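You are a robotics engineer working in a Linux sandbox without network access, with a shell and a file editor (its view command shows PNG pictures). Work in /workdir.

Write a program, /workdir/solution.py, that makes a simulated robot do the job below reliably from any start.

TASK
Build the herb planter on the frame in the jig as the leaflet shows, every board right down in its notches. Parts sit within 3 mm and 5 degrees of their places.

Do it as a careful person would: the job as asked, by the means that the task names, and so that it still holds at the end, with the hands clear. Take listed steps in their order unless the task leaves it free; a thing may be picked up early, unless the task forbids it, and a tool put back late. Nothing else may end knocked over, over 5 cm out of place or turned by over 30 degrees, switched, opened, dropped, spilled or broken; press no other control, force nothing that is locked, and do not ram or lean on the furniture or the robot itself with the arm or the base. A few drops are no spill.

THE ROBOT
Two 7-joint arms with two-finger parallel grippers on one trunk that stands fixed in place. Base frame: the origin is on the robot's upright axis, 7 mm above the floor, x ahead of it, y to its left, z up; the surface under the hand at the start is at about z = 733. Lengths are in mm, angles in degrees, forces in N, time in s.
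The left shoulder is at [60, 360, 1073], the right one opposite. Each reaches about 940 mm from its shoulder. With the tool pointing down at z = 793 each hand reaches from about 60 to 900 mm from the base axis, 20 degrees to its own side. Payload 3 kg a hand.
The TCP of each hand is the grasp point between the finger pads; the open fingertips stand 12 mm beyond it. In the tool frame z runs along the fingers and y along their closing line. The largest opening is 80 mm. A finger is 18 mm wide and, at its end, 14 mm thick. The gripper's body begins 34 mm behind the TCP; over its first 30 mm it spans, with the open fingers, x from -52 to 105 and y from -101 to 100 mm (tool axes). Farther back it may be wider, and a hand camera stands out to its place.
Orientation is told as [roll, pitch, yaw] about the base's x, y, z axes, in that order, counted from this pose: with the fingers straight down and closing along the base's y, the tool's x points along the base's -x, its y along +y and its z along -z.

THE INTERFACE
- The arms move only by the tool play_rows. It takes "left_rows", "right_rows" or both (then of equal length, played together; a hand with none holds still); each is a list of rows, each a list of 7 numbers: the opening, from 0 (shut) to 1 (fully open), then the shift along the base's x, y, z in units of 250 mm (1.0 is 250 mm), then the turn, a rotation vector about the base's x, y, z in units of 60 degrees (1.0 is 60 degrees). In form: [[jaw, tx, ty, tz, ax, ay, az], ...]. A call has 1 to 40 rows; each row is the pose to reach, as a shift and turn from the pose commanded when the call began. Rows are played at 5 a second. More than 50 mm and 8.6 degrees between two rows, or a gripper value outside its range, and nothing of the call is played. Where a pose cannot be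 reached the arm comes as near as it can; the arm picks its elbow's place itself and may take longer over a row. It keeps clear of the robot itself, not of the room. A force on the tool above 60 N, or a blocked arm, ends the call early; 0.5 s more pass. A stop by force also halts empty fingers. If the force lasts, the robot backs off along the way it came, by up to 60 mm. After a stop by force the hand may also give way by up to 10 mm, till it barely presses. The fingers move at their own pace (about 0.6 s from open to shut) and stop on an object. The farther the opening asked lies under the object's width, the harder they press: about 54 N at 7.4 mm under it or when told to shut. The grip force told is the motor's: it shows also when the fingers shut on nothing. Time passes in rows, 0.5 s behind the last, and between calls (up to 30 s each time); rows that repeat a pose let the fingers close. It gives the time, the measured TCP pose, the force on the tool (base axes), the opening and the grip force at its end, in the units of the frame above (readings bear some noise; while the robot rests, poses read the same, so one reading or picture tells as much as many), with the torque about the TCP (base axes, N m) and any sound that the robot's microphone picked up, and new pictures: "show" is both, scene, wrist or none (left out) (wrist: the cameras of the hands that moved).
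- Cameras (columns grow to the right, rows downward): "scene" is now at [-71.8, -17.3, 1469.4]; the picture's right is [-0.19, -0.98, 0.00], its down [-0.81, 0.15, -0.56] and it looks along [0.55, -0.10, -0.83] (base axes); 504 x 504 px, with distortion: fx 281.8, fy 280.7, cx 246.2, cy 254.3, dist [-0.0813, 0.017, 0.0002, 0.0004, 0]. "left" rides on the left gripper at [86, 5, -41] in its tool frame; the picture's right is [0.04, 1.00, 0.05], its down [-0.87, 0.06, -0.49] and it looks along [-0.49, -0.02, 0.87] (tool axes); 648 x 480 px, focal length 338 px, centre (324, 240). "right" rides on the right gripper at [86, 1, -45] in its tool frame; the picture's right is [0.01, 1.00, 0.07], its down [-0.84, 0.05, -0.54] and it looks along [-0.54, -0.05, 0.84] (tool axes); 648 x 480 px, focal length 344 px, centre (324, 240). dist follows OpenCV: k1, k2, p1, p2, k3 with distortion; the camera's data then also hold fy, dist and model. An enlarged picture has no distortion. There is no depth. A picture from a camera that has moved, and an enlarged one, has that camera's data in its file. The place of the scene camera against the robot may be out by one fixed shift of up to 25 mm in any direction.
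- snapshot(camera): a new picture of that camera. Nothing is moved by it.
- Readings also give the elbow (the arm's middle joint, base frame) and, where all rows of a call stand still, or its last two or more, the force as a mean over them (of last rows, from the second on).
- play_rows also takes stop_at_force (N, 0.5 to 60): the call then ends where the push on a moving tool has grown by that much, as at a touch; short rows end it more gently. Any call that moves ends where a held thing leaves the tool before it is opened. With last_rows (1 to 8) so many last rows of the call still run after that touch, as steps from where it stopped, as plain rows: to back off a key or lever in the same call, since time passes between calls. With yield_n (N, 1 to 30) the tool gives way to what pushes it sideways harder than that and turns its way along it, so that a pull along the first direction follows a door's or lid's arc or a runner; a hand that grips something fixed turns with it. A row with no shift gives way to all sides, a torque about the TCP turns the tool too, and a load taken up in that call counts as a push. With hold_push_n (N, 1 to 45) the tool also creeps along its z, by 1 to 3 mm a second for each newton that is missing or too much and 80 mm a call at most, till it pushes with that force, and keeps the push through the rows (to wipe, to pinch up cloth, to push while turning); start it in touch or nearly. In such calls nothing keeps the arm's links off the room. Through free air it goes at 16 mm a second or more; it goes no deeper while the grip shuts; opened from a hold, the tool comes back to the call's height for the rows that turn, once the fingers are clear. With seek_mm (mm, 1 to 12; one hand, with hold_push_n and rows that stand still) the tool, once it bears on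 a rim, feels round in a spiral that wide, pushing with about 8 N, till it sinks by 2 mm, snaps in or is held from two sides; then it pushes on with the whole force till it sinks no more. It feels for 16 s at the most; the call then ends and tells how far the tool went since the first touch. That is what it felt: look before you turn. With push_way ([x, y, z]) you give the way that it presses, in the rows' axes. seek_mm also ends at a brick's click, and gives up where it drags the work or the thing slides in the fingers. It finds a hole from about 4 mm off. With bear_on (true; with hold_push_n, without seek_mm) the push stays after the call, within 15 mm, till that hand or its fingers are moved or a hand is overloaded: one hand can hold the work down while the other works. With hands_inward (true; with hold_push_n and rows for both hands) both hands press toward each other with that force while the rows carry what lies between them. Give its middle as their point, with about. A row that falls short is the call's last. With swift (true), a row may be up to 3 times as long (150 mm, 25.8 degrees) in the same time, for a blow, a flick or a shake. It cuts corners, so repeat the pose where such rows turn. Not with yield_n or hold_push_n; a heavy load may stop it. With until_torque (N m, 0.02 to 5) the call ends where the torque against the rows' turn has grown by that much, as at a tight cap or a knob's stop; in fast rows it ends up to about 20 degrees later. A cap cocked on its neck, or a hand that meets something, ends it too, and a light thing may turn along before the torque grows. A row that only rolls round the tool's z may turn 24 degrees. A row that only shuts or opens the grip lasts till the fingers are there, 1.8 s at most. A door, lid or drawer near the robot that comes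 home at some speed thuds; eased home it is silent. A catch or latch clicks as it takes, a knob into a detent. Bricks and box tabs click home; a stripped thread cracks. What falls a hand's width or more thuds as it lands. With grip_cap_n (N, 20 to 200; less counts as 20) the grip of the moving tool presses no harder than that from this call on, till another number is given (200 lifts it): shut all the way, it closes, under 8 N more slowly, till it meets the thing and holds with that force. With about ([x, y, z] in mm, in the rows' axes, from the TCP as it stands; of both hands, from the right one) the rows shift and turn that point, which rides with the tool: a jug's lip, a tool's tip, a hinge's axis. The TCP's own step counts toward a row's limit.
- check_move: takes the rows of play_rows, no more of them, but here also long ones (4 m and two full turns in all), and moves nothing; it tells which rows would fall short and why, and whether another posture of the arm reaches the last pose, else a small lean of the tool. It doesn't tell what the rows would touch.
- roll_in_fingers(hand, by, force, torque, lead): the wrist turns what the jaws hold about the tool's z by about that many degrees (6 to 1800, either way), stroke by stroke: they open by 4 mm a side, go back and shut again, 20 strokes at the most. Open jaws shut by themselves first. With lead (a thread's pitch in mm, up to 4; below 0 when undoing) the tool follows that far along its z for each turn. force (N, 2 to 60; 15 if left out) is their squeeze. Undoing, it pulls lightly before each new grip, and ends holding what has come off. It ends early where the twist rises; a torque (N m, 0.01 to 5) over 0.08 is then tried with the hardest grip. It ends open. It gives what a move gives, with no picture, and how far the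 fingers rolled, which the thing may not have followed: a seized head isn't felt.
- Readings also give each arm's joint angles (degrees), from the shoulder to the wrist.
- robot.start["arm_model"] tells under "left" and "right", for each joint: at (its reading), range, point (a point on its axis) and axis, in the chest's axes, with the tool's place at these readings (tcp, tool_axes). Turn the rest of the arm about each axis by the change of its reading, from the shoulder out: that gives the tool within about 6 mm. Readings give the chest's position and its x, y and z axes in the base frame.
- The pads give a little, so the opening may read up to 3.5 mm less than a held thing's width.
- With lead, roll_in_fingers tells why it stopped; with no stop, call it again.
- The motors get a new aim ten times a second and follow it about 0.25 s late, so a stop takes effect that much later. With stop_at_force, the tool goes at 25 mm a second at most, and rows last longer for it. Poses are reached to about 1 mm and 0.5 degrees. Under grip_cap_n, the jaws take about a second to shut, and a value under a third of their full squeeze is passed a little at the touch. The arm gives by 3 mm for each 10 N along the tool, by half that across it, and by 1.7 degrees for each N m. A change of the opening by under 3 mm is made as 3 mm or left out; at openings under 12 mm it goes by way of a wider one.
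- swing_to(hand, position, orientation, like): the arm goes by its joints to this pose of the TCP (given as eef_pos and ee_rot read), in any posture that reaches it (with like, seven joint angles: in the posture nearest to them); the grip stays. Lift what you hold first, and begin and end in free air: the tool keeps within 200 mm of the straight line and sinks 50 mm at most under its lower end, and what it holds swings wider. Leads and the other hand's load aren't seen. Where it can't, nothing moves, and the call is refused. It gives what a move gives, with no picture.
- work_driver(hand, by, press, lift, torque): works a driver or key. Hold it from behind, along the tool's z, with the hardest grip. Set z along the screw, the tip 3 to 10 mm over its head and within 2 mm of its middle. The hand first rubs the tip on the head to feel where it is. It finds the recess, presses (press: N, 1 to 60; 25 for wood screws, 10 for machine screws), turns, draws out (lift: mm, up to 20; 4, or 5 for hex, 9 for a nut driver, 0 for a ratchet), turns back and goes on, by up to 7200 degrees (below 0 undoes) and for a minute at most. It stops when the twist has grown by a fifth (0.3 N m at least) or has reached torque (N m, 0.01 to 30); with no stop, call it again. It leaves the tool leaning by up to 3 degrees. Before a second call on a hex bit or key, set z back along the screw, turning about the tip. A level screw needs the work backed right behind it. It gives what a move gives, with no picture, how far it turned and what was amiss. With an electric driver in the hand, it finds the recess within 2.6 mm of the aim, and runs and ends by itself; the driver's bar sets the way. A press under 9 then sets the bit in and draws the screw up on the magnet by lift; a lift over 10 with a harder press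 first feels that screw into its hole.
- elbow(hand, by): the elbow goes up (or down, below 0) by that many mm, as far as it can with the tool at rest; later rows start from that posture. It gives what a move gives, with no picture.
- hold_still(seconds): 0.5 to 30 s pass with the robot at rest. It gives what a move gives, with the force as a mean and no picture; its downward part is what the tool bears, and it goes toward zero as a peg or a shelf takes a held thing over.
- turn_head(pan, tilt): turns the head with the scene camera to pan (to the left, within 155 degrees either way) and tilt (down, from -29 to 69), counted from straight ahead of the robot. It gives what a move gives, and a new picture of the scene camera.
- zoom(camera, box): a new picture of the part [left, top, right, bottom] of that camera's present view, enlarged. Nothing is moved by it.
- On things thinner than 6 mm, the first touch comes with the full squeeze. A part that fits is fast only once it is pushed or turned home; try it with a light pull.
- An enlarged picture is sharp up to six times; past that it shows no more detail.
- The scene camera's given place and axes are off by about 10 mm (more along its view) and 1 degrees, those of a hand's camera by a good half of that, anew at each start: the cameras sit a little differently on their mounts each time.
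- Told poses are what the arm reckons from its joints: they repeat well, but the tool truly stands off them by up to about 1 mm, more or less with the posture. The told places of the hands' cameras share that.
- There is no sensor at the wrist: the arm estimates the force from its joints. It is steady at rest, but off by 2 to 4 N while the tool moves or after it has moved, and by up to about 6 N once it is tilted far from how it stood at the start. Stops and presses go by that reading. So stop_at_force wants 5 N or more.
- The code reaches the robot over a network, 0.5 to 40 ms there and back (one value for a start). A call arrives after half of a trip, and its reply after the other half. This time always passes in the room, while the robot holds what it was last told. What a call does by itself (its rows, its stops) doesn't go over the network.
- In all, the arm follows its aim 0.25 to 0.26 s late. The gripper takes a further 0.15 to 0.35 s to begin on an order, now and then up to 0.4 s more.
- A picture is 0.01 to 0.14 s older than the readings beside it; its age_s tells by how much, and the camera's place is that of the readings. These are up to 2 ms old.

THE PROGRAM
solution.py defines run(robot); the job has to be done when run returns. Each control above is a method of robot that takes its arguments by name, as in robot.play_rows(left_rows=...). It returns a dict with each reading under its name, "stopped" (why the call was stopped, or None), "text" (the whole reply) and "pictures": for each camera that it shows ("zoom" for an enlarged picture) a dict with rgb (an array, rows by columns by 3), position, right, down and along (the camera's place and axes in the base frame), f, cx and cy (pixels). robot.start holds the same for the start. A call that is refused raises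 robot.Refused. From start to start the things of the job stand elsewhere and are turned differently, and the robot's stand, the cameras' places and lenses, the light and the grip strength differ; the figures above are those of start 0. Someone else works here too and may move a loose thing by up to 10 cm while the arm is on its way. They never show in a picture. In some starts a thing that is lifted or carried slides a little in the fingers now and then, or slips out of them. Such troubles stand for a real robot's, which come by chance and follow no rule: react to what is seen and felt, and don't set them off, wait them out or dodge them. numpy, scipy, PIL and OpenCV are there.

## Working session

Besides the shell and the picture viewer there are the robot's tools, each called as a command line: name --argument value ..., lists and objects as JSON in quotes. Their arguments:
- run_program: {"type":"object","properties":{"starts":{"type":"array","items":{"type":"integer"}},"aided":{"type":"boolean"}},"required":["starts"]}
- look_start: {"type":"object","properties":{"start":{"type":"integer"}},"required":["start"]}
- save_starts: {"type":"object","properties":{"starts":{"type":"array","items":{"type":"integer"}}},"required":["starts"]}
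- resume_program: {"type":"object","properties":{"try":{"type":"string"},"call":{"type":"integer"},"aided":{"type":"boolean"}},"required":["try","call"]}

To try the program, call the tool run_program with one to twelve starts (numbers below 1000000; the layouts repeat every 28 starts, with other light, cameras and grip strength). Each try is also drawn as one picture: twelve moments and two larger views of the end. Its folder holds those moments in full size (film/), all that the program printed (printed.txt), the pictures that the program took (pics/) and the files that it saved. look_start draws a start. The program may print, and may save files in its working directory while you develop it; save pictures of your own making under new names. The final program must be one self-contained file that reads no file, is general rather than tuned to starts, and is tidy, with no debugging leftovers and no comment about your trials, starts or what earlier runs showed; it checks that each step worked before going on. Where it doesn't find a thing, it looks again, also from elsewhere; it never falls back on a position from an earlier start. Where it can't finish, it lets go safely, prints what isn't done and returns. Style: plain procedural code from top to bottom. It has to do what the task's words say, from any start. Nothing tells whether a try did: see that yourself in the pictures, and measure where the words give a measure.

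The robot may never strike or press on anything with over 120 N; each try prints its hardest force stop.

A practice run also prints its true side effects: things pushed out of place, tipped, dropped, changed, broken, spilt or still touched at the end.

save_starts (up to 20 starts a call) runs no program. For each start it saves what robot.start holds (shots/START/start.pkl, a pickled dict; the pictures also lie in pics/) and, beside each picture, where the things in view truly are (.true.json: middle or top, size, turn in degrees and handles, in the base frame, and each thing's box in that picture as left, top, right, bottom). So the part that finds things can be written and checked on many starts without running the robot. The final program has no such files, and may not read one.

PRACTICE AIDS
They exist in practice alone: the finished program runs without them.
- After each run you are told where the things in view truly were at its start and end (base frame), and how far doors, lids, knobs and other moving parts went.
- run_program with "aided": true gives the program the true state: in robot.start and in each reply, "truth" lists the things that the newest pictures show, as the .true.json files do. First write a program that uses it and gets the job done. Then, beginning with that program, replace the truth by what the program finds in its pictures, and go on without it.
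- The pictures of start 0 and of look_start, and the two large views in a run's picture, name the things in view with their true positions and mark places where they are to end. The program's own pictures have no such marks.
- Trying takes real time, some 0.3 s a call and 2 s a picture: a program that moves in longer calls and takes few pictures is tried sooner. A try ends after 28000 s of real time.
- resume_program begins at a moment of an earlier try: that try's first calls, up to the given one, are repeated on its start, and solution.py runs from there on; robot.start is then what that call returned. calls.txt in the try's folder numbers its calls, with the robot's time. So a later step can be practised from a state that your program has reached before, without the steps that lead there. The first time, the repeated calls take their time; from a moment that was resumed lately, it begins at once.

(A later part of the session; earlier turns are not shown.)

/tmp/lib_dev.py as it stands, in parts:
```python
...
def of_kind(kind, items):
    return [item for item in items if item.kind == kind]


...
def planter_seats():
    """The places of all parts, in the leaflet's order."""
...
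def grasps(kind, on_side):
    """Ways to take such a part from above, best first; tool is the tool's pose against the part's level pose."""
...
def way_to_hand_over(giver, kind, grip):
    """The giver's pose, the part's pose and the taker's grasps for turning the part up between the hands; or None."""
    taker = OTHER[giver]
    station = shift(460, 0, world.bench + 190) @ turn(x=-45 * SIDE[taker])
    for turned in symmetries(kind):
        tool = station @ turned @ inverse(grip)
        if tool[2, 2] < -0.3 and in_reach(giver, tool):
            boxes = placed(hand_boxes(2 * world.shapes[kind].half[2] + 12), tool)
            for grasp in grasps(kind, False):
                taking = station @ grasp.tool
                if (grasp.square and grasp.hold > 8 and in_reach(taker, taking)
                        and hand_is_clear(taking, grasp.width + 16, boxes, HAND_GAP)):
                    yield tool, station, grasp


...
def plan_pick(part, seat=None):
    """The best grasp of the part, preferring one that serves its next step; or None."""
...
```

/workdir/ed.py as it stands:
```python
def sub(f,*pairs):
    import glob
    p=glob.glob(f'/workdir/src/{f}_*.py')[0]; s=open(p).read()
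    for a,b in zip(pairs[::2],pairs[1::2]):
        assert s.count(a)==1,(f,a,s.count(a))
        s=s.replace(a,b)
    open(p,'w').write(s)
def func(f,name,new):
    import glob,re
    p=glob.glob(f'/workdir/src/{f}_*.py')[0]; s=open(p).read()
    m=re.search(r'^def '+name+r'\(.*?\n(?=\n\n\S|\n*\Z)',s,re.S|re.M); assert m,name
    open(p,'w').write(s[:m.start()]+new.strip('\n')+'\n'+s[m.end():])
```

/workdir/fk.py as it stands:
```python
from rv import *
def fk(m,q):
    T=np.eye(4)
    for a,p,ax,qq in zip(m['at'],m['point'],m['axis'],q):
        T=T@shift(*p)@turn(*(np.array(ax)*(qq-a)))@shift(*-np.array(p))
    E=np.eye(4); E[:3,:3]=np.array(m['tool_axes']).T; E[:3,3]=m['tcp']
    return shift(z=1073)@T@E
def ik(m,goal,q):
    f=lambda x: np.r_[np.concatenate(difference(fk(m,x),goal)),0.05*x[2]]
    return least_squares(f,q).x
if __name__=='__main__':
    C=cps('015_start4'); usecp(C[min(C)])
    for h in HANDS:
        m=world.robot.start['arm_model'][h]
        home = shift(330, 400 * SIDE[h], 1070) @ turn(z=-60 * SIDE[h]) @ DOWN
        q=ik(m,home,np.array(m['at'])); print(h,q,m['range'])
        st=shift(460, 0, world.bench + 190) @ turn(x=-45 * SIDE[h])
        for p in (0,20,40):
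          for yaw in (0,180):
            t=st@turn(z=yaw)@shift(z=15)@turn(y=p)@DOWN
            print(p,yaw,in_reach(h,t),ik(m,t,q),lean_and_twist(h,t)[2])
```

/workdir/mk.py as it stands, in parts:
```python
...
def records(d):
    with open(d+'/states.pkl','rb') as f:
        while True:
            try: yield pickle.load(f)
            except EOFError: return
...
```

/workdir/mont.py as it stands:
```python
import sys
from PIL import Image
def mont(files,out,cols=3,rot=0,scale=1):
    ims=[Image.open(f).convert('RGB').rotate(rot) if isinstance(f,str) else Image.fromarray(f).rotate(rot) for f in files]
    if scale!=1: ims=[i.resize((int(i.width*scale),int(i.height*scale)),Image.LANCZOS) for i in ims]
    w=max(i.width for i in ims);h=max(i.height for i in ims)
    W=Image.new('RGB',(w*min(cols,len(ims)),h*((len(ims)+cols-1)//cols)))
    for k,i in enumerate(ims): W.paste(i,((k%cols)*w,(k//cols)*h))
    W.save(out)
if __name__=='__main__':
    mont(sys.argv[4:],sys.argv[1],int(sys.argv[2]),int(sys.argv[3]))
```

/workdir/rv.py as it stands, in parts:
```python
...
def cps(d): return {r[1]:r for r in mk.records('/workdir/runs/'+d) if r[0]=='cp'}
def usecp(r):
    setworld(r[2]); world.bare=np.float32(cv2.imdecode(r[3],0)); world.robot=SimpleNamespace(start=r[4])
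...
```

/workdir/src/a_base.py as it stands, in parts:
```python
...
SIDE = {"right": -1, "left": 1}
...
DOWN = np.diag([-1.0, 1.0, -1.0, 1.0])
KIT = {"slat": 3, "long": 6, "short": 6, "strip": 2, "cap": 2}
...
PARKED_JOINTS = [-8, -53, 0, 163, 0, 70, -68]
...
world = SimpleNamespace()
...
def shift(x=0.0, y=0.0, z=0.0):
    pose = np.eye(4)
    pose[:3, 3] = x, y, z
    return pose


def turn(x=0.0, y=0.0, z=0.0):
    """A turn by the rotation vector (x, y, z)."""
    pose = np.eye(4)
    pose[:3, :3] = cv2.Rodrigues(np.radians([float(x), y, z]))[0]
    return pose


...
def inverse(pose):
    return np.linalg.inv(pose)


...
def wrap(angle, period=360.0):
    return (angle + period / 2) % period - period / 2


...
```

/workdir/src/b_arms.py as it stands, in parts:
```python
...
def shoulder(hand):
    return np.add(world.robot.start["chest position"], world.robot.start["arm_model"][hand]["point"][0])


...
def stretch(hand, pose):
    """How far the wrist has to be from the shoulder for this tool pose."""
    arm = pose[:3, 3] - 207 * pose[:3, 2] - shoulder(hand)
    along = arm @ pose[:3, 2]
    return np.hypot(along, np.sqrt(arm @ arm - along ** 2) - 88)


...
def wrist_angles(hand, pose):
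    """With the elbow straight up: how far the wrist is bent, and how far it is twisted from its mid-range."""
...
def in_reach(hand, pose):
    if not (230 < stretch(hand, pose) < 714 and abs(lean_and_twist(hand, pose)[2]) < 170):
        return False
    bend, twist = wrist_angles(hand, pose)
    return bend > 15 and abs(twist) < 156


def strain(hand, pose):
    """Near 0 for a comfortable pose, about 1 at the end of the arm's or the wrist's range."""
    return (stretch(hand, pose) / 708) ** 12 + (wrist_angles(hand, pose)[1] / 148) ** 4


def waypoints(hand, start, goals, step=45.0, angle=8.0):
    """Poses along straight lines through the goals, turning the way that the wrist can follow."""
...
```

```bash
cd /workdir && awk '$1>=410 && $1<=440' runs/016_start9/log.txt | cut -c1-200;  sed -n 425,440p runs/016_start9/calls.txt | tr '\n' ';'; awk '$1>=551' runs/016_start9/log.txt | cut -c1-200; sed -n 552,565p runs/016_start9/calls.txt | tr '\n' ';'
```

```text
 413  523.5 in hand [ 0.3   0.11 -0.29 -0.11  0.29 -0.1 ] 0.74
 415  524.7 in hand [ 0.05  0.07 -0.15  0.13 -0.13  0.  ] 0.73
 415  524.7 planter [-0.63  0.54  0.95  0.06 -0.05 -0.23] 0.71
 415  524.7 hover [ 0.5   0.15  0.23  0.13  0.02 -0.04]
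 416  525.9 above [ 0.15 -0.36  0.07  0.09  0.05  0.15]
 417  528.6 feel [0.15 0.14 2.59 0.19 0.05 0.15] [-3.1, 0.4, 5.0] None
 422  532.9 planter [-0.27  0.6   0.78  0.11  0.14 -0.15] 0.71
 422  532.9 planter [-0.14  1.16  0.68  0.06  0.14 -0.11] 0.68
 422  532.9 SEATED long 12 [-0.55  0.35 -0.62] [-0.66 -0.17  0.07] 0.75
 422  532.9 --- checkpoint 13 elbows [-142.9, 337.3, 1327.9] [161.8, -304.1, 1378.1]
 422  532.9 PICK right short 1 [ 600.63 -517.01  741.96] grip [-0.55  0.    9.11] jaw 54.37 cost 2.38 True
 426  537.9 confirm short [ 0.19  0.03  0.01  0.   -0.01 -0.02] 0.69 False
 428  541.6 feel [-0.37  0.42 -0.23  0.19  0.02 -0.16] [-0.9, 0.0, 1.0] None
 429  543.4 grip 37.2 38.37 50.3 [-0.9, -0.1, 0.9]
 430  544.7 HAND OVER [461.04  -6.41 931.56] [413.15  10.99 936.14] 3.41
 436  552.9 STOP stopped in row 2 (left hand): the arm was blocked (forearm on something outside); the commanded pose is now the measured one
 436  552.9 SETBACK the left hand was stopped: stopped in row 2 (left hand): the arm was blocked (forearm on something outside); the commanded pose is now the measured one
 437  552.9 in hand [-0.24  0.66  0.08 -0.17  0.15  0.19] 0.77
 437  552.9 SET DOWN [ 403.27 -448.5   750.33]
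 440  560.3 feel [ 0.63 -0.1   2.27  0.04 -0.29  0.2 ] [-0.3, 0.3, 1.6] stopped in row 15 (right hand): the force on the tool changed by as much as was asked; the commanded pose now lies on the row's 
425 537.9 s elbow;426 537.9 s snapshot;427 538.9 s play_rows;428 541.6 s play_rows;429 543.4 s play_rows;430 544.7 s play_rows;431 544.7 s check_move;432 548.6 s play_rows;433 549.4 s elbow;434 550.1 s play_rows;435 551.0 s elbow;436 552.9 s play_rows;437 552.9 s snapshot;438 553.0 s check_move;439 556.5 s play_rows;440 560.3 s play_rows; 551  697.5 loose [0, 0, 2, 2, 2] [0.6  0.76 0.76]
 551  697.5 --- checkpoint 13 elbows [-145.0, 355.0, 1327.2] [-148.0, -404.0, 1321.1]
 551  697.5 PICK right short 1 [ 401.85 -447.72  741.95] grip [-0.55  0.    9.11] jaw 54.37 cost 2.36 True
 554  704.1 confirm short [ 0.01 -0.09  0.01  0.   -0.    0.02] 0.71 False
 556  707.8 feel [ 0.2  -0.15  0.18  0.09  0.1   0.01] [0.3, -0.2, 2.0] None
 557  709.4 grip 37.2 38.37 49.6 [-0.1, -0.4, 8.5]
 558  710.7 HAND OVER [461.04  -6.41 931.56] [413.15  10.99 936.14] 3.41
 561  716.9 STOP stopped in row 2 (left hand): the arm was blocked (forearm on something outside); the commanded pose is now the measured one
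 561  716.9 SETBACK the left hand was stopped: stopped in row 2 (left hand): the arm was blocked (forearm on something outside); the commanded pose is now the measured one
 562  716.9 in hand [-0.03  0.1   0.05 -0.14 -0.02  0.35] 0.76
 562  716.9 SET DOWN [ 403.09 -448.54  750.88]
 564  718.5 STOP stopped in row 2 (left hand): the arm was blocked (forearm on something outside); the commanded pose is now the measured one
 564  718.5 Traceback (most recent call last):
  File "solution.py", line 1354, in fill
    if advance(seat):
       ~~~~~~~^^^^^^
  File "solution.py", line 1336, in advance
    return bring(plan, seat)
  File "solution.py", line 1299, in bring
    hand = hand_over(hand)
  File "solution.py", line 1208, in hand_over
    go(taker, station @ shift(z=70) @ grasp.tool)
    ~~^^^^^^^^^^^^^^^^^^^^^^^^^^^^^^^^^^^^^^^^^^^
  File "solution.py", line 1088, in go
    raise Setback(f"the {hand} hand was stopped: {world.reply['stopped'] or 'out of reach'}")
<run_path>.Setback: the left hand was stopped: stopped in row 2 (left hand): the arm was blocked (forearm on something outside); the commanded pose is now the measured one
During handling of the above exception, another exception occurred:
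Traceback (most recent call last):
  File "solution.py", line 1438, in run
    else: _run(robot)
          ~~~~^^^^^^^
  File "solution.py", line 1374, in run
    build()
    ~~~~~^^
  File "solution.py", line 1385, in build
    fill(seat)
    ~~~~^^^^^^
  File "solution.py", line 1359, in fill
    clear_hands()
    ~~~~~~~~~~~^^
  File "solution.py", line 1345, in clear_hands
    set_down(hand, hand)
    ~~~~~~~~^^^^^^^^^^^^
  File "solution.py", line 1189, in set_down
    travel(hand, shift(z=55) @ tool)
    ~~~~~~^^^^^^^^^^^^^^^^^^^^^^^^^^
  File "solution.py", line 1128, in travel
    return go(hand, *route(hand, goal))
  File "solution.py", line 1088, in go
    raise Setback(f"the {hand} hand was stopped: {world.reply['stopped'] or 'out of reach'}")
<run_path>.Setback: the right hand was stopped: stopped in row 2 (left hand): the arm was blocked (forearm on something outside); the commanded pose is now the measured one
 564  718.5 END 13
552 701.4 s check_move;553 704.1 s play_rows;554 704.1 s snapshot;555 705.0 s play_rows;556 707.8 s play_rows;557 709.4 s play_rows;558 710.7 s play_rows;559 710.7 s check_move;560 714.3 s play_rows;561 716.9 s play_rows;562 716.9 s snapshot;563 717.0 s check_move;564 718.5 s play_rows;
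```

View /workdir/runs/016_start9/film.png

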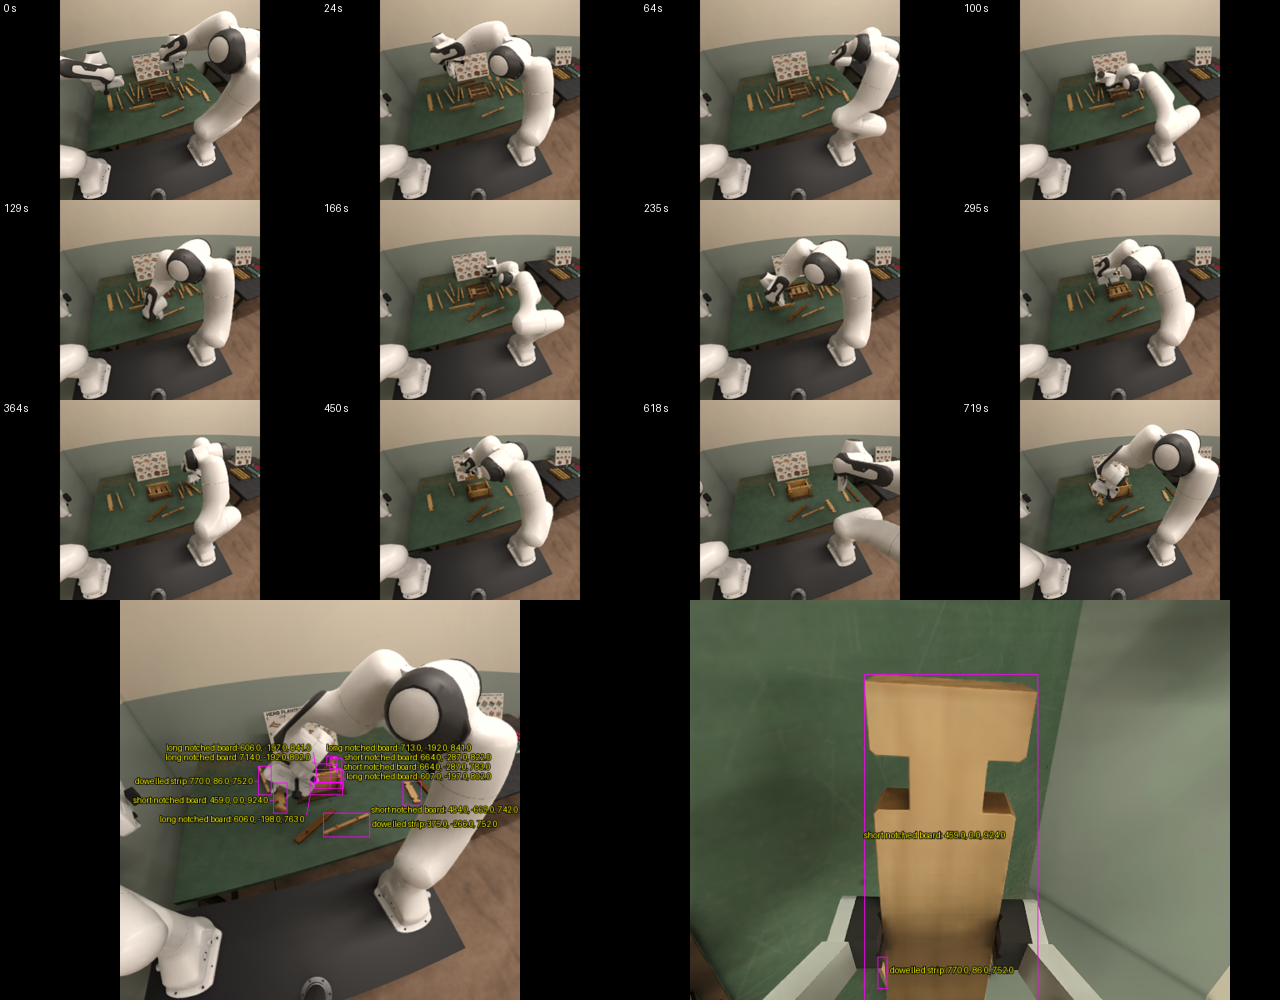

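```bash
cd /workdir && cat > t10.py <<'E'
from fk import *
C=cps('016_start9'); usecp(C[422])
can_move=lambda *a:True
import dev; dev.can_move=can_move; dev.note=note
seat=planter_seats()[13]
plan=min((plan_pick(p,seat) for p in of_kind('short',world.loose)),key=lambda p:p.cost)
tool,station,grasp=next(way_to_hand_over(plan.hand,'short',plan.grip))
for h,goal in (('right',tool),('left',station@shift(z=70)@grasp.tool)):
    m=world.robot.start['arm_model'][h]; q=np.array(PARKED_JOINTS,float)
    home = shift(330, 400 * SIDE[h], 1070) @ turn(z=-60 * SIDE[h]) @ DOWN
    print(h,goal)
    for p in waypoints(h,home,[goal]):
        q=ik(m,p,q); print(q,round(stretch(h,p)))
E
python t10.py; grep -h "HAND OVER" runs/016*/log.txt | cut -c13- | sort | uniq -c
```

```text
right [[ -0.98   0.    -0.17 461.04]
 [ -0.12   0.71   0.7   -6.41]
 [  0.12   0.71  -0.7  931.56]
 [  0.     0.     0.     1.  ]]
[ -1.3  -46.85  -0.   160.77   2.02  70.26 -56.47] 287
[  4.35 -39.84   0.   158.23   5.71  69.17 -46.86] 301
[  8.94 -32.86   0.   155.52  10.66  67.37 -39.28] 315
[ 12.82 -26.14  -0.   152.76  16.59  65.01 -33.42] 329
[ 16.28 -19.75  -0.   150.02  23.4   62.18 -29.09] 341
[ 19.55 -13.68  -0.   147.28  31.06  59.01 -26.17] 353
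[ 22.75  -7.86  -0.   144.46  39.62  55.62 -24.62] 363
[ 25.97  -2.2   -0.   141.44  49.12  52.2  -24.44] 373
[ 29.22   3.38   0.   138.06  59.57  48.96 -25.6 ] 384
[ 32.43   8.97  -0.   134.17  70.87  46.11 -27.99] 398
left [[  0.94  -0.     0.34 413.15]
 [  0.24  -0.71  -0.66  60.49]
 [  0.24   0.71  -0.66 985.63]
 [  0.     0.     0.     1.  ]]
[ -2.73 -54.49   0.   164.79  -2.06  67.37 -68.94] 265
[  2.65 -55.18  -0.   166.55  -4.09  63.9  -69.64] 255
[  7.6  -55.45   0.   168.21  -6.07  59.98 -70.62] 245
[ 12.03 -55.25   0.   169.78  -7.95  55.55 -71.93] 236
[ 15.9  -54.54   0.   171.24  -9.68  50.54 -73.66] 227
[ 19.15 -53.27  -0.   172.58 -11.21  44.87 -75.85] 220
[ 21.79 -51.34   0.   173.75 -12.45  38.5  -78.59] 213
[ 23.89 -48.66  -0.   174.7  -13.24  31.41 -81.98] 207
[ 25.58 -45.15  -0.   175.35 -13.32  23.65 -86.24] 203
[ 27.17 -40.77  -0.   175.65 -11.97  15.38 -91.89] 202
[  29.43  -35.63    0.    175.52   -7.12    6.93 -100.5 ] 203
[  35.13  -29.93   -0.    174.63    9.86   -0.99 -118.5 ] 208
[  49.55  -21.86   -0.    163.74   79.52   -4.97 -182.35] 216
[  47.71  -17.52    0.    155.47  108.93    0.77 -218.6 ] 227
[  45.65  -15.05    0.    153.27  113.16    7.82 -229.38] 241
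[  43.77  -12.41    0.    151.68  112.71   15.29 -235.21] 258
      1 HAND OVER [428.78   7.14 944.46] [391.4  -10.86 948.18] 4.24
      1 HAND OVER [437.33   6.6  927.  ] [384.79  -4.11 924.51] 4.89
      1 HAND OVER [438.77   6.91 946.2 ] [399.74 -11.52 950.82] 3.96
      1 HAND OVER [439.65   7.1  932.24] [401.95 -10.99 936.14] 3.89
      1 HAND OVER [439.87   7.14 944.46] [402.49 -10.86 948.18] 3.87
      1 HAND OVER [439.89   7.15 934.23] [402.54 -10.84 937.93] 3.87
      1 HAND OVER [439.92   7.15 930.98] [402.61 -10.83 934.66] 3.87
      1 HAND OVER [457.95  -6.69 928.48] [498.47  12.13 933.92] 3.13
      1 HAND OVER [461.04  -5.91 926.31] [408.5  12.4 932.8] 3.57
      1 HAND OVER [461.04  -6.   927.79] [409.39  12.13 933.92] 3.54
      2 HAND OVER [461.04  -6.22 928.16] [411.43  11.51 933.44] 3.47
      2 HAND OVER [461.04  -6.22 945.52] [411.38  11.52 950.82] 3.47
      1 HAND OVER [461.04  -6.35 938.21] [412.65  11.14 943.  ] 3.43
      3 HAND OVER [461.04  -6.41 931.56] [413.15  10.99 936.14] 3.41
      1 HAND OVER [461.04  -6.46 933.54] [413.62  10.84 937.93] 3.4
      2 HAND OVER [461.04  -6.46 943.77] [413.58  10.86 948.18] 3.4
      2 HAND OVER [461.04  -6.47 935.01] [413.76  10.8  939.34] 3.39
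      1 HAND OVER [480.04   7.16 935.7 ] [517.29 -10.8  939.34] 3.86
      1 HAND OVER [480.6    7.04 938.9 ] [518.68 -11.14 943.  ] 3.91
      1 HAND OVER [481.21   6.91 928.85] [520.2  -11.51 933.44] 3.96
      1 HAND OVER [481.23  -8.49 947.79] [520.26  11.52 950.82] 3.96
      1 HAND OVER [569.74   7.52 944.84] [439.87 -10.86 948.18] 1.28
```

```bash
cd /workdir && cat > t10.py <<'E'
from fk import *
C=cps('016_start9'); usecp(C[422])
h='right'; home = shift(330, 400 * SIDE[h], 1070) @ turn(z=-60 * SIDE[h]) @ DOWN
for x,z in ((460,190),(540,240),(600,250),(640,270)):
    st=shift(x, 0, world.bench + z) @ turn(x=-45 * SIDE[h]); print(x,z)
    for off in (-50,50):
      o=[]
      for yaw in (0,180):
        for p in (-10,0,20,40):
            t=st@shift(off)@turn(z=yaw)@shift(z=8)@turn(y=p)@DOWN
            app=shift(*70*st[:3,2])@t
            P=waypoints(h,home,[app,t,t@shift(z=-90),home])
            A=np.array([(*wrist_angles(h,q),stretch(h,q)) for q in P])
            o.append(f"{yaw}/{p}: {A[:,0].min():.0f} {np.abs(A[:,1]).max():.0f} {A[:,2].min():.0f}-{A[:,2].max():.0f}")
      print('  ',off,' | '.join(o))
E
python t10.py
```

```text
460 190
   -50 0/-10: 23 23 257-307 | 0/0: 32 23 275-326 | 0/20: 54 24 275-395 | 0/40: 71 27 275-497 | 180/-10: 26 166 212-353 | 180/0: 18 175 208-326 | 180/20: 5 179 184-296 | 180/40: 10 101 168-295
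   50 0/-10: 27 23 275-389 | 0/0: 37 23 275-412 | 0/20: 60 26 275-490 | 0/40: 71 31 275-594 | 180/-10: 26 162 246-442 | 180/0: 18 169 246-412 | 180/20: 6 171 233-373 | 180/40: 8 124 218-366
540 240
   -50 0/-10: 26 24 275-370 | 0/0: 38 26 275-395 | 0/20: 62 30 275-480 | 0/40: 71 33 275-580 | 180/-10: 31 156 251-429 | 180/0: 23 162 251-395 | 180/20: 10 180 237-353 | 180/40: 4 159 219-340
   50 0/-10: 32 23 275-458 | 0/0: 44 27 275-486 | 0/20: 69 33 275-575 | 0/40: 71 40 275-676 | 180/-10: 30 152 271-524 | 180/0: 24 157 272-486 | 180/20: 9 179 271-438 | 180/40: 10 115 263-419
600 250
   -50 0/-10: 30 24 275-423 | 0/0: 42 27 275-450 | 0/20: 67 33 275-539 | 0/40: 71 37 275-639 | 180/-10: 31 153 266-488 | 180/0: 25 158 268-450 | 180/20: 10 180 263-403 | 180/40: 8 127 250-386
   50 0/-10: 35 25 275-514 | 0/0: 48 30 275-542 | 0/20: 71 37 275-635 | 0/40: 71 52 275-736 | 180/-10: 31 148 275-583 | 180/0: 25 152 275-542 | 180/20: 10 173 275-491 | 180/40: 10 125 275-469
640 270
   -50 0/-10: 33 26 275-461 | 0/0: 45 30 275-489 | 0/20: 71 36 275-581 | 0/40: 71 42 275-681 | 180/-10: 33 149 274-530 | 180/0: 27 153 275-489 | 180/20: 11 177 275-439 | 180/40: 9 111 271-417
   50 0/-10: 39 30 275-552 | 0/0: 52 34 275-582 | 0/20: 71 42 275-677 | 0/40: 71 53 275-778 | 180/-10: 33 144 275-625 | 180/0: 28 148 275-582 | 180/20: 13 164 275-528 | 180/40: 7 135 275-503
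```

```bash
cd /workdir && cat > /tmp/e3.py <<'E'
import sys; sys.path.insert(0,'/workdir')
from ed import *
sub('b','''def strain(hand, pose):''','''def at_ease(hand, pose):
    bend, twist = wrist_angles(hand, pose)
    return 300 < stretch(hand, pose) < 660 and bend > 25 and abs(twist) < 60


def strain(hand, pose):''')
sub('h','shift(460, 0, world.bench + 190)','shift(490, 0, world.bench + 225)','tool[2, 2] < -0.3 and in_reach(giver, tool)','tool[2, 2] < -0.3 and at_ease(giver, tool)','grasp.hold > 8 and in_reach(taker, taking)','grasp.hold > 8 and at_ease(taker, taking)')
E
python /tmp/e3.py; cat > t10.py <<'E'
from fk import *
import dev
for run in ('016_start9','016_start1'):
  C=cps(run); usecp(C[min(C)]); grasps.cache_clear(); print(world.scale)
  for kind in KIT:
    c=[]; n=0
    for g in grasps(kind,True):
        if g.square and g.hold>6 and g.cost<5:
          for roll in ((90,-90) if kind=='strip' else (90,)):
            w=next(way_to_hand_over('right',kind,inverse(g.tool)@turn(x=roll)),None); n+=1
            if w: c.append((round(g.cost+w[2].cost,1),round(g.cost,1),round(g.tool[0,3]),round(w[2].tool[0,3]),round(w[2].hold),w[2].central))
    print(kind,n,len(c),[tuple(map(float,x)) for x in sorted(set(c))[:3]],[tuple(map(float,x)) for x in sorted(set(c),key=lambda c:c[1])[:2]])
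E
python t10.py
```

```text
0.9739266403946367
slat 154 40 [(5.8, 2.3, -36.0, 37.0, 12.0, 0.0), (5.8, 2.3, 36.0, 37.0, 12.0, 0.0), (6.1, 2.6, -23.0, 37.0, 12.0, 0.0)] [(7.0, 1.8, 1.0, 39.0, 10.0, 0.0), (7.0, 1.8, -1.0, 39.0, 10.0, 0.0)]
long 180 174 [(6.8, 4.0, -23.0, 24.0, 16.0, 1.0), (6.8, 4.0, 23.0, 24.0, 16.0, 1.0), (6.9, 2.2, -20.0, -90.0, 18.0, 0.0)] [(6.9, 2.2, -20.0, -90.0, 18.0, 0.0), (6.9, 2.2, 20.0, -90.0, 18.0, 0.0)]
short 150 124 [(6.4, 2.4, -12.0, -69.0, 18.0, 0.0), (6.4, 2.4, 12.0, -69.0, 18.0, 0.0), (6.4, 2.7, -23.0, -56.0, 18.0, 0.0)] [(7.2, 2.0, 1.0, -69.0, 9.0, 0.0), (7.2, 2.0, -1.0, -69.0, 9.0, 0.0)]
strip 256 124 [(6.9, 4.0, -23.0, 24.0, 14.0, 1.0), (6.9, 4.0, 23.0, 24.0, 14.0, 1.0), (7.1, 3.5, -34.0, 47.0, 14.0, 1.0)] [(7.4, 2.2, 20.0, -101.0, 16.0, 0.0), (7.4, 2.2, -20.0, -101.0, 16.0, 0.0)]
cap 218 206 [(6.5, 3.2, -23.0, 24.0, 11.0, 1.0), (6.5, 3.2, 23.0, 24.0, 11.0, 1.0), (6.7, 1.3, -20.0, -101.0, 13.0, 0.0)] [(6.7, 1.3, -20.0, -101.0, 13.0, 0.0), (6.7, 1.3, 20.0, -101.0, 13.0, 0.0)]
1.074932855143132
slat 168 64 [(5.9, 2.5, -40.0, 41.0, 14.0, 0.0), (5.9, 2.5, 40.0, 41.0, 14.0, 0.0), (6.1, 2.7, -26.0, 41.0, 14.0, 0.0)] [(6.6, 1.5, 12.0, 43.0, 12.0, 0.0), (6.6, 1.5, -12.0, 43.0, 12.0, 0.0)]
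long 212 204 [(6.7, 3.0, -25.0, 51.0, 16.0, 1.0), (6.7, 3.0, 25.0, 51.0, 16.0, 1.0), (6.7, 3.4, -37.0, 39.0, 16.0, 1.0)] [(6.9, 2.0, -23.0, -99.0, 18.0, 0.0), (6.9, 2.0, 23.0, -99.0, 18.0, 0.0)]
short 172 148 [(6.0, 2.2, -13.0, -62.0, 18.0, 0.0), (6.0, 2.2, 13.0, -62.0, 18.0, 0.0), (6.0, 2.6, -26.0, -49.0, 18.0, 0.0)] [(6.1, 1.7, 1.0, -77.0, 18.0, 0.0), (6.1, 1.7, -1.0, -77.0, 18.0, 0.0)]
strip 332 160 [(6.7, 3.0, -25.0, 51.0, 16.0, 1.0), (6.7, 3.0, 25.0, 51.0, 16.0, 1.0), (6.7, 3.4, -37.0, 39.0, 16.0, 1.0)] [(6.9, 2.0, -23.0, -99.0, 18.0, 0.0), (6.9, 2.0, 23.0, -99.0, 18.0, 0.0)]
cap 234 224 [(6.4, 1.6, -10.0, -87.0, 15.0, 0.0), (6.4, 1.6, 10.0, -87.0, 15.0, 0.0), (6.4, 2.0, -2.0, -74.0, 15.0, 0.0)] [(6.5, 1.3, -23.0, -99.0, 15.0, 0.0), (6.5, 1.3, 23.0, -99.0, 15.0, 0.0)]
```

```bash
cd /workdir && cat > /tmp/e4.py <<'E'
import sys; sys.path.insert(0,'/workdir')
from ed import *
func('b','wrist_angles','''
def posture(hand, pose):
    """With the elbow up: the wrist's distance from the shoulder, its bend, and its twist from mid-range."""
    flange = pose[:3, 3] - 207 * pose[:3, 2] - shoulder(hand)
    forearm = flange @ pose[:3, :3]
    for _ in range(3):
        x, y, z = flange - 88 * pose[:3, :2] @ forearm[:2] / np.hypot(*forearm[:2])
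        level, span = np.hypot(x, y), np.linalg.norm((x, y, z))
        slope = np.arctan2(z, level) - np.arccos(min((span ** 2 + 393 ** 2 - 327 ** 2) / (2 * span * 393), 1)) - 0.21
        forearm = (x / level * np.cos(slope), y / level * np.cos(slope), np.sin(slope)) @ pose[:3, :3]
    return span, np.degrees(np.arccos(forearm[2])), wrap(45 * SIDE[hand] - np.degrees(np.arctan2(forearm[1], -forearm[0])))
''')
E
python /tmp/e4.py; cat > t10.py <<'E'
from fk import *
out=[]
for s in range(10):
    run=f'016_start{s}'; C=cps(run); usecp(C[min(C)])
    for r in mk.records('runs/'+run):
        if r[0]=='view' and r[1]>min(C):
            h=r[3]['hand']; t=r[3]['tool']
            if t[2,3]<880 and not r[2]['held'][h]:
                for dz in (0,-70):
                    out.append((stretch(h,shift(z=dz)@t),*posture(h,shift(z=dz)@t),s,r[1],dz))
out=np.array(out); print(out[np.argsort(-out[:,1])[:25]]); print(out[np.argsort(out[:,2])[:8]])
E
python t10.py
```

```text
[[ 714.07  715.2    60.19  129.65    4.     69.    -70.  ]
 [ 714.6   714.72   67.24   20.83    2.    317.    -70.  ]
 [ 714.2   714.37   56.06   50.46    2.    151.    -70.  ]
 [ 712.49  713.65   43.88   67.58    4.    420.    -70.  ]
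 [ 713.54  713.54   54.8    39.4     9.     80.    -70.  ]
 [ 713.1   713.1    61.38   77.47    2.    194.    -70.  ]
 [ 712.8   712.81   54.61   34.96    3.    160.    -70.  ]
 [ 711.35  712.72   49.2  -144.21    4.    400.    -70.  ]
 [ 711.14  712.54   49.05 -142.86    5.    139.    -70.  ]
 [ 712.49  712.49   61.54   22.9     3.    183.    -70.  ]
 [ 711.37  712.41   36.86   79.97    2.    491.    -70.  ]
 [ 711.64  712.3    57.92 -134.72    3.    129.    -70.  ]
 [ 709.16  709.15   61.47   -7.61    4.    101.    -70.  ]
 [ 708.71  708.83   54.44   83.17    4.    468.    -70.  ]
 [ 708.36  708.65   40.55  -79.7     4.    145.    -70.  ]
 [ 707.73  708.05   40.16   -8.55    7.    115.    -70.  ]
 [ 705.6   707.95   26.32   64.49    2.     73.    -70.  ]
 [ 707.87  707.87   47.44  132.59    9.    123.    -70.  ]
 [ 707.54  707.7    69.48   21.21    2.    317.      0.  ]
 [ 706.93  707.09   48.57   30.26    6.     70.    -70.  ]
 [ 704.46  706.12   61.33  130.44    4.     69.      0.  ]
 [ 705.1   705.94   52.29  152.38    8.    240.    -70.  ]
 [ 705.54  705.76   57.77   50.09    2.    151.      0.  ]
 [ 705.21  705.21   63.64   77.47    2.    194.      0.  ]
 [ 705.07  705.07   64.07   22.9     3.    183.      0.  ]]
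[[321.77 321.8    8.33 -38.63   4.   859.     0.  ]
 [350.69 448.96  11.01 -34.4    4.   807.     0.  ]
 [274.5  297.84  14.43  -2.65   1.   592.     0.  ]
 [364.54 373.52  15.32  22.38   4.   233.   -70.  ]
 [652.91 656.46  15.4   31.05   3.    71.   -70.  ]
 [318.96 320.03  15.82 -37.93   9.   554.   -70.  ]
 [319.28 320.59  15.86 -38.59   9.   494.   -70.  ]
 [279.27 284.54  15.89 -63.12   5.   380.   -70.  ]]
```

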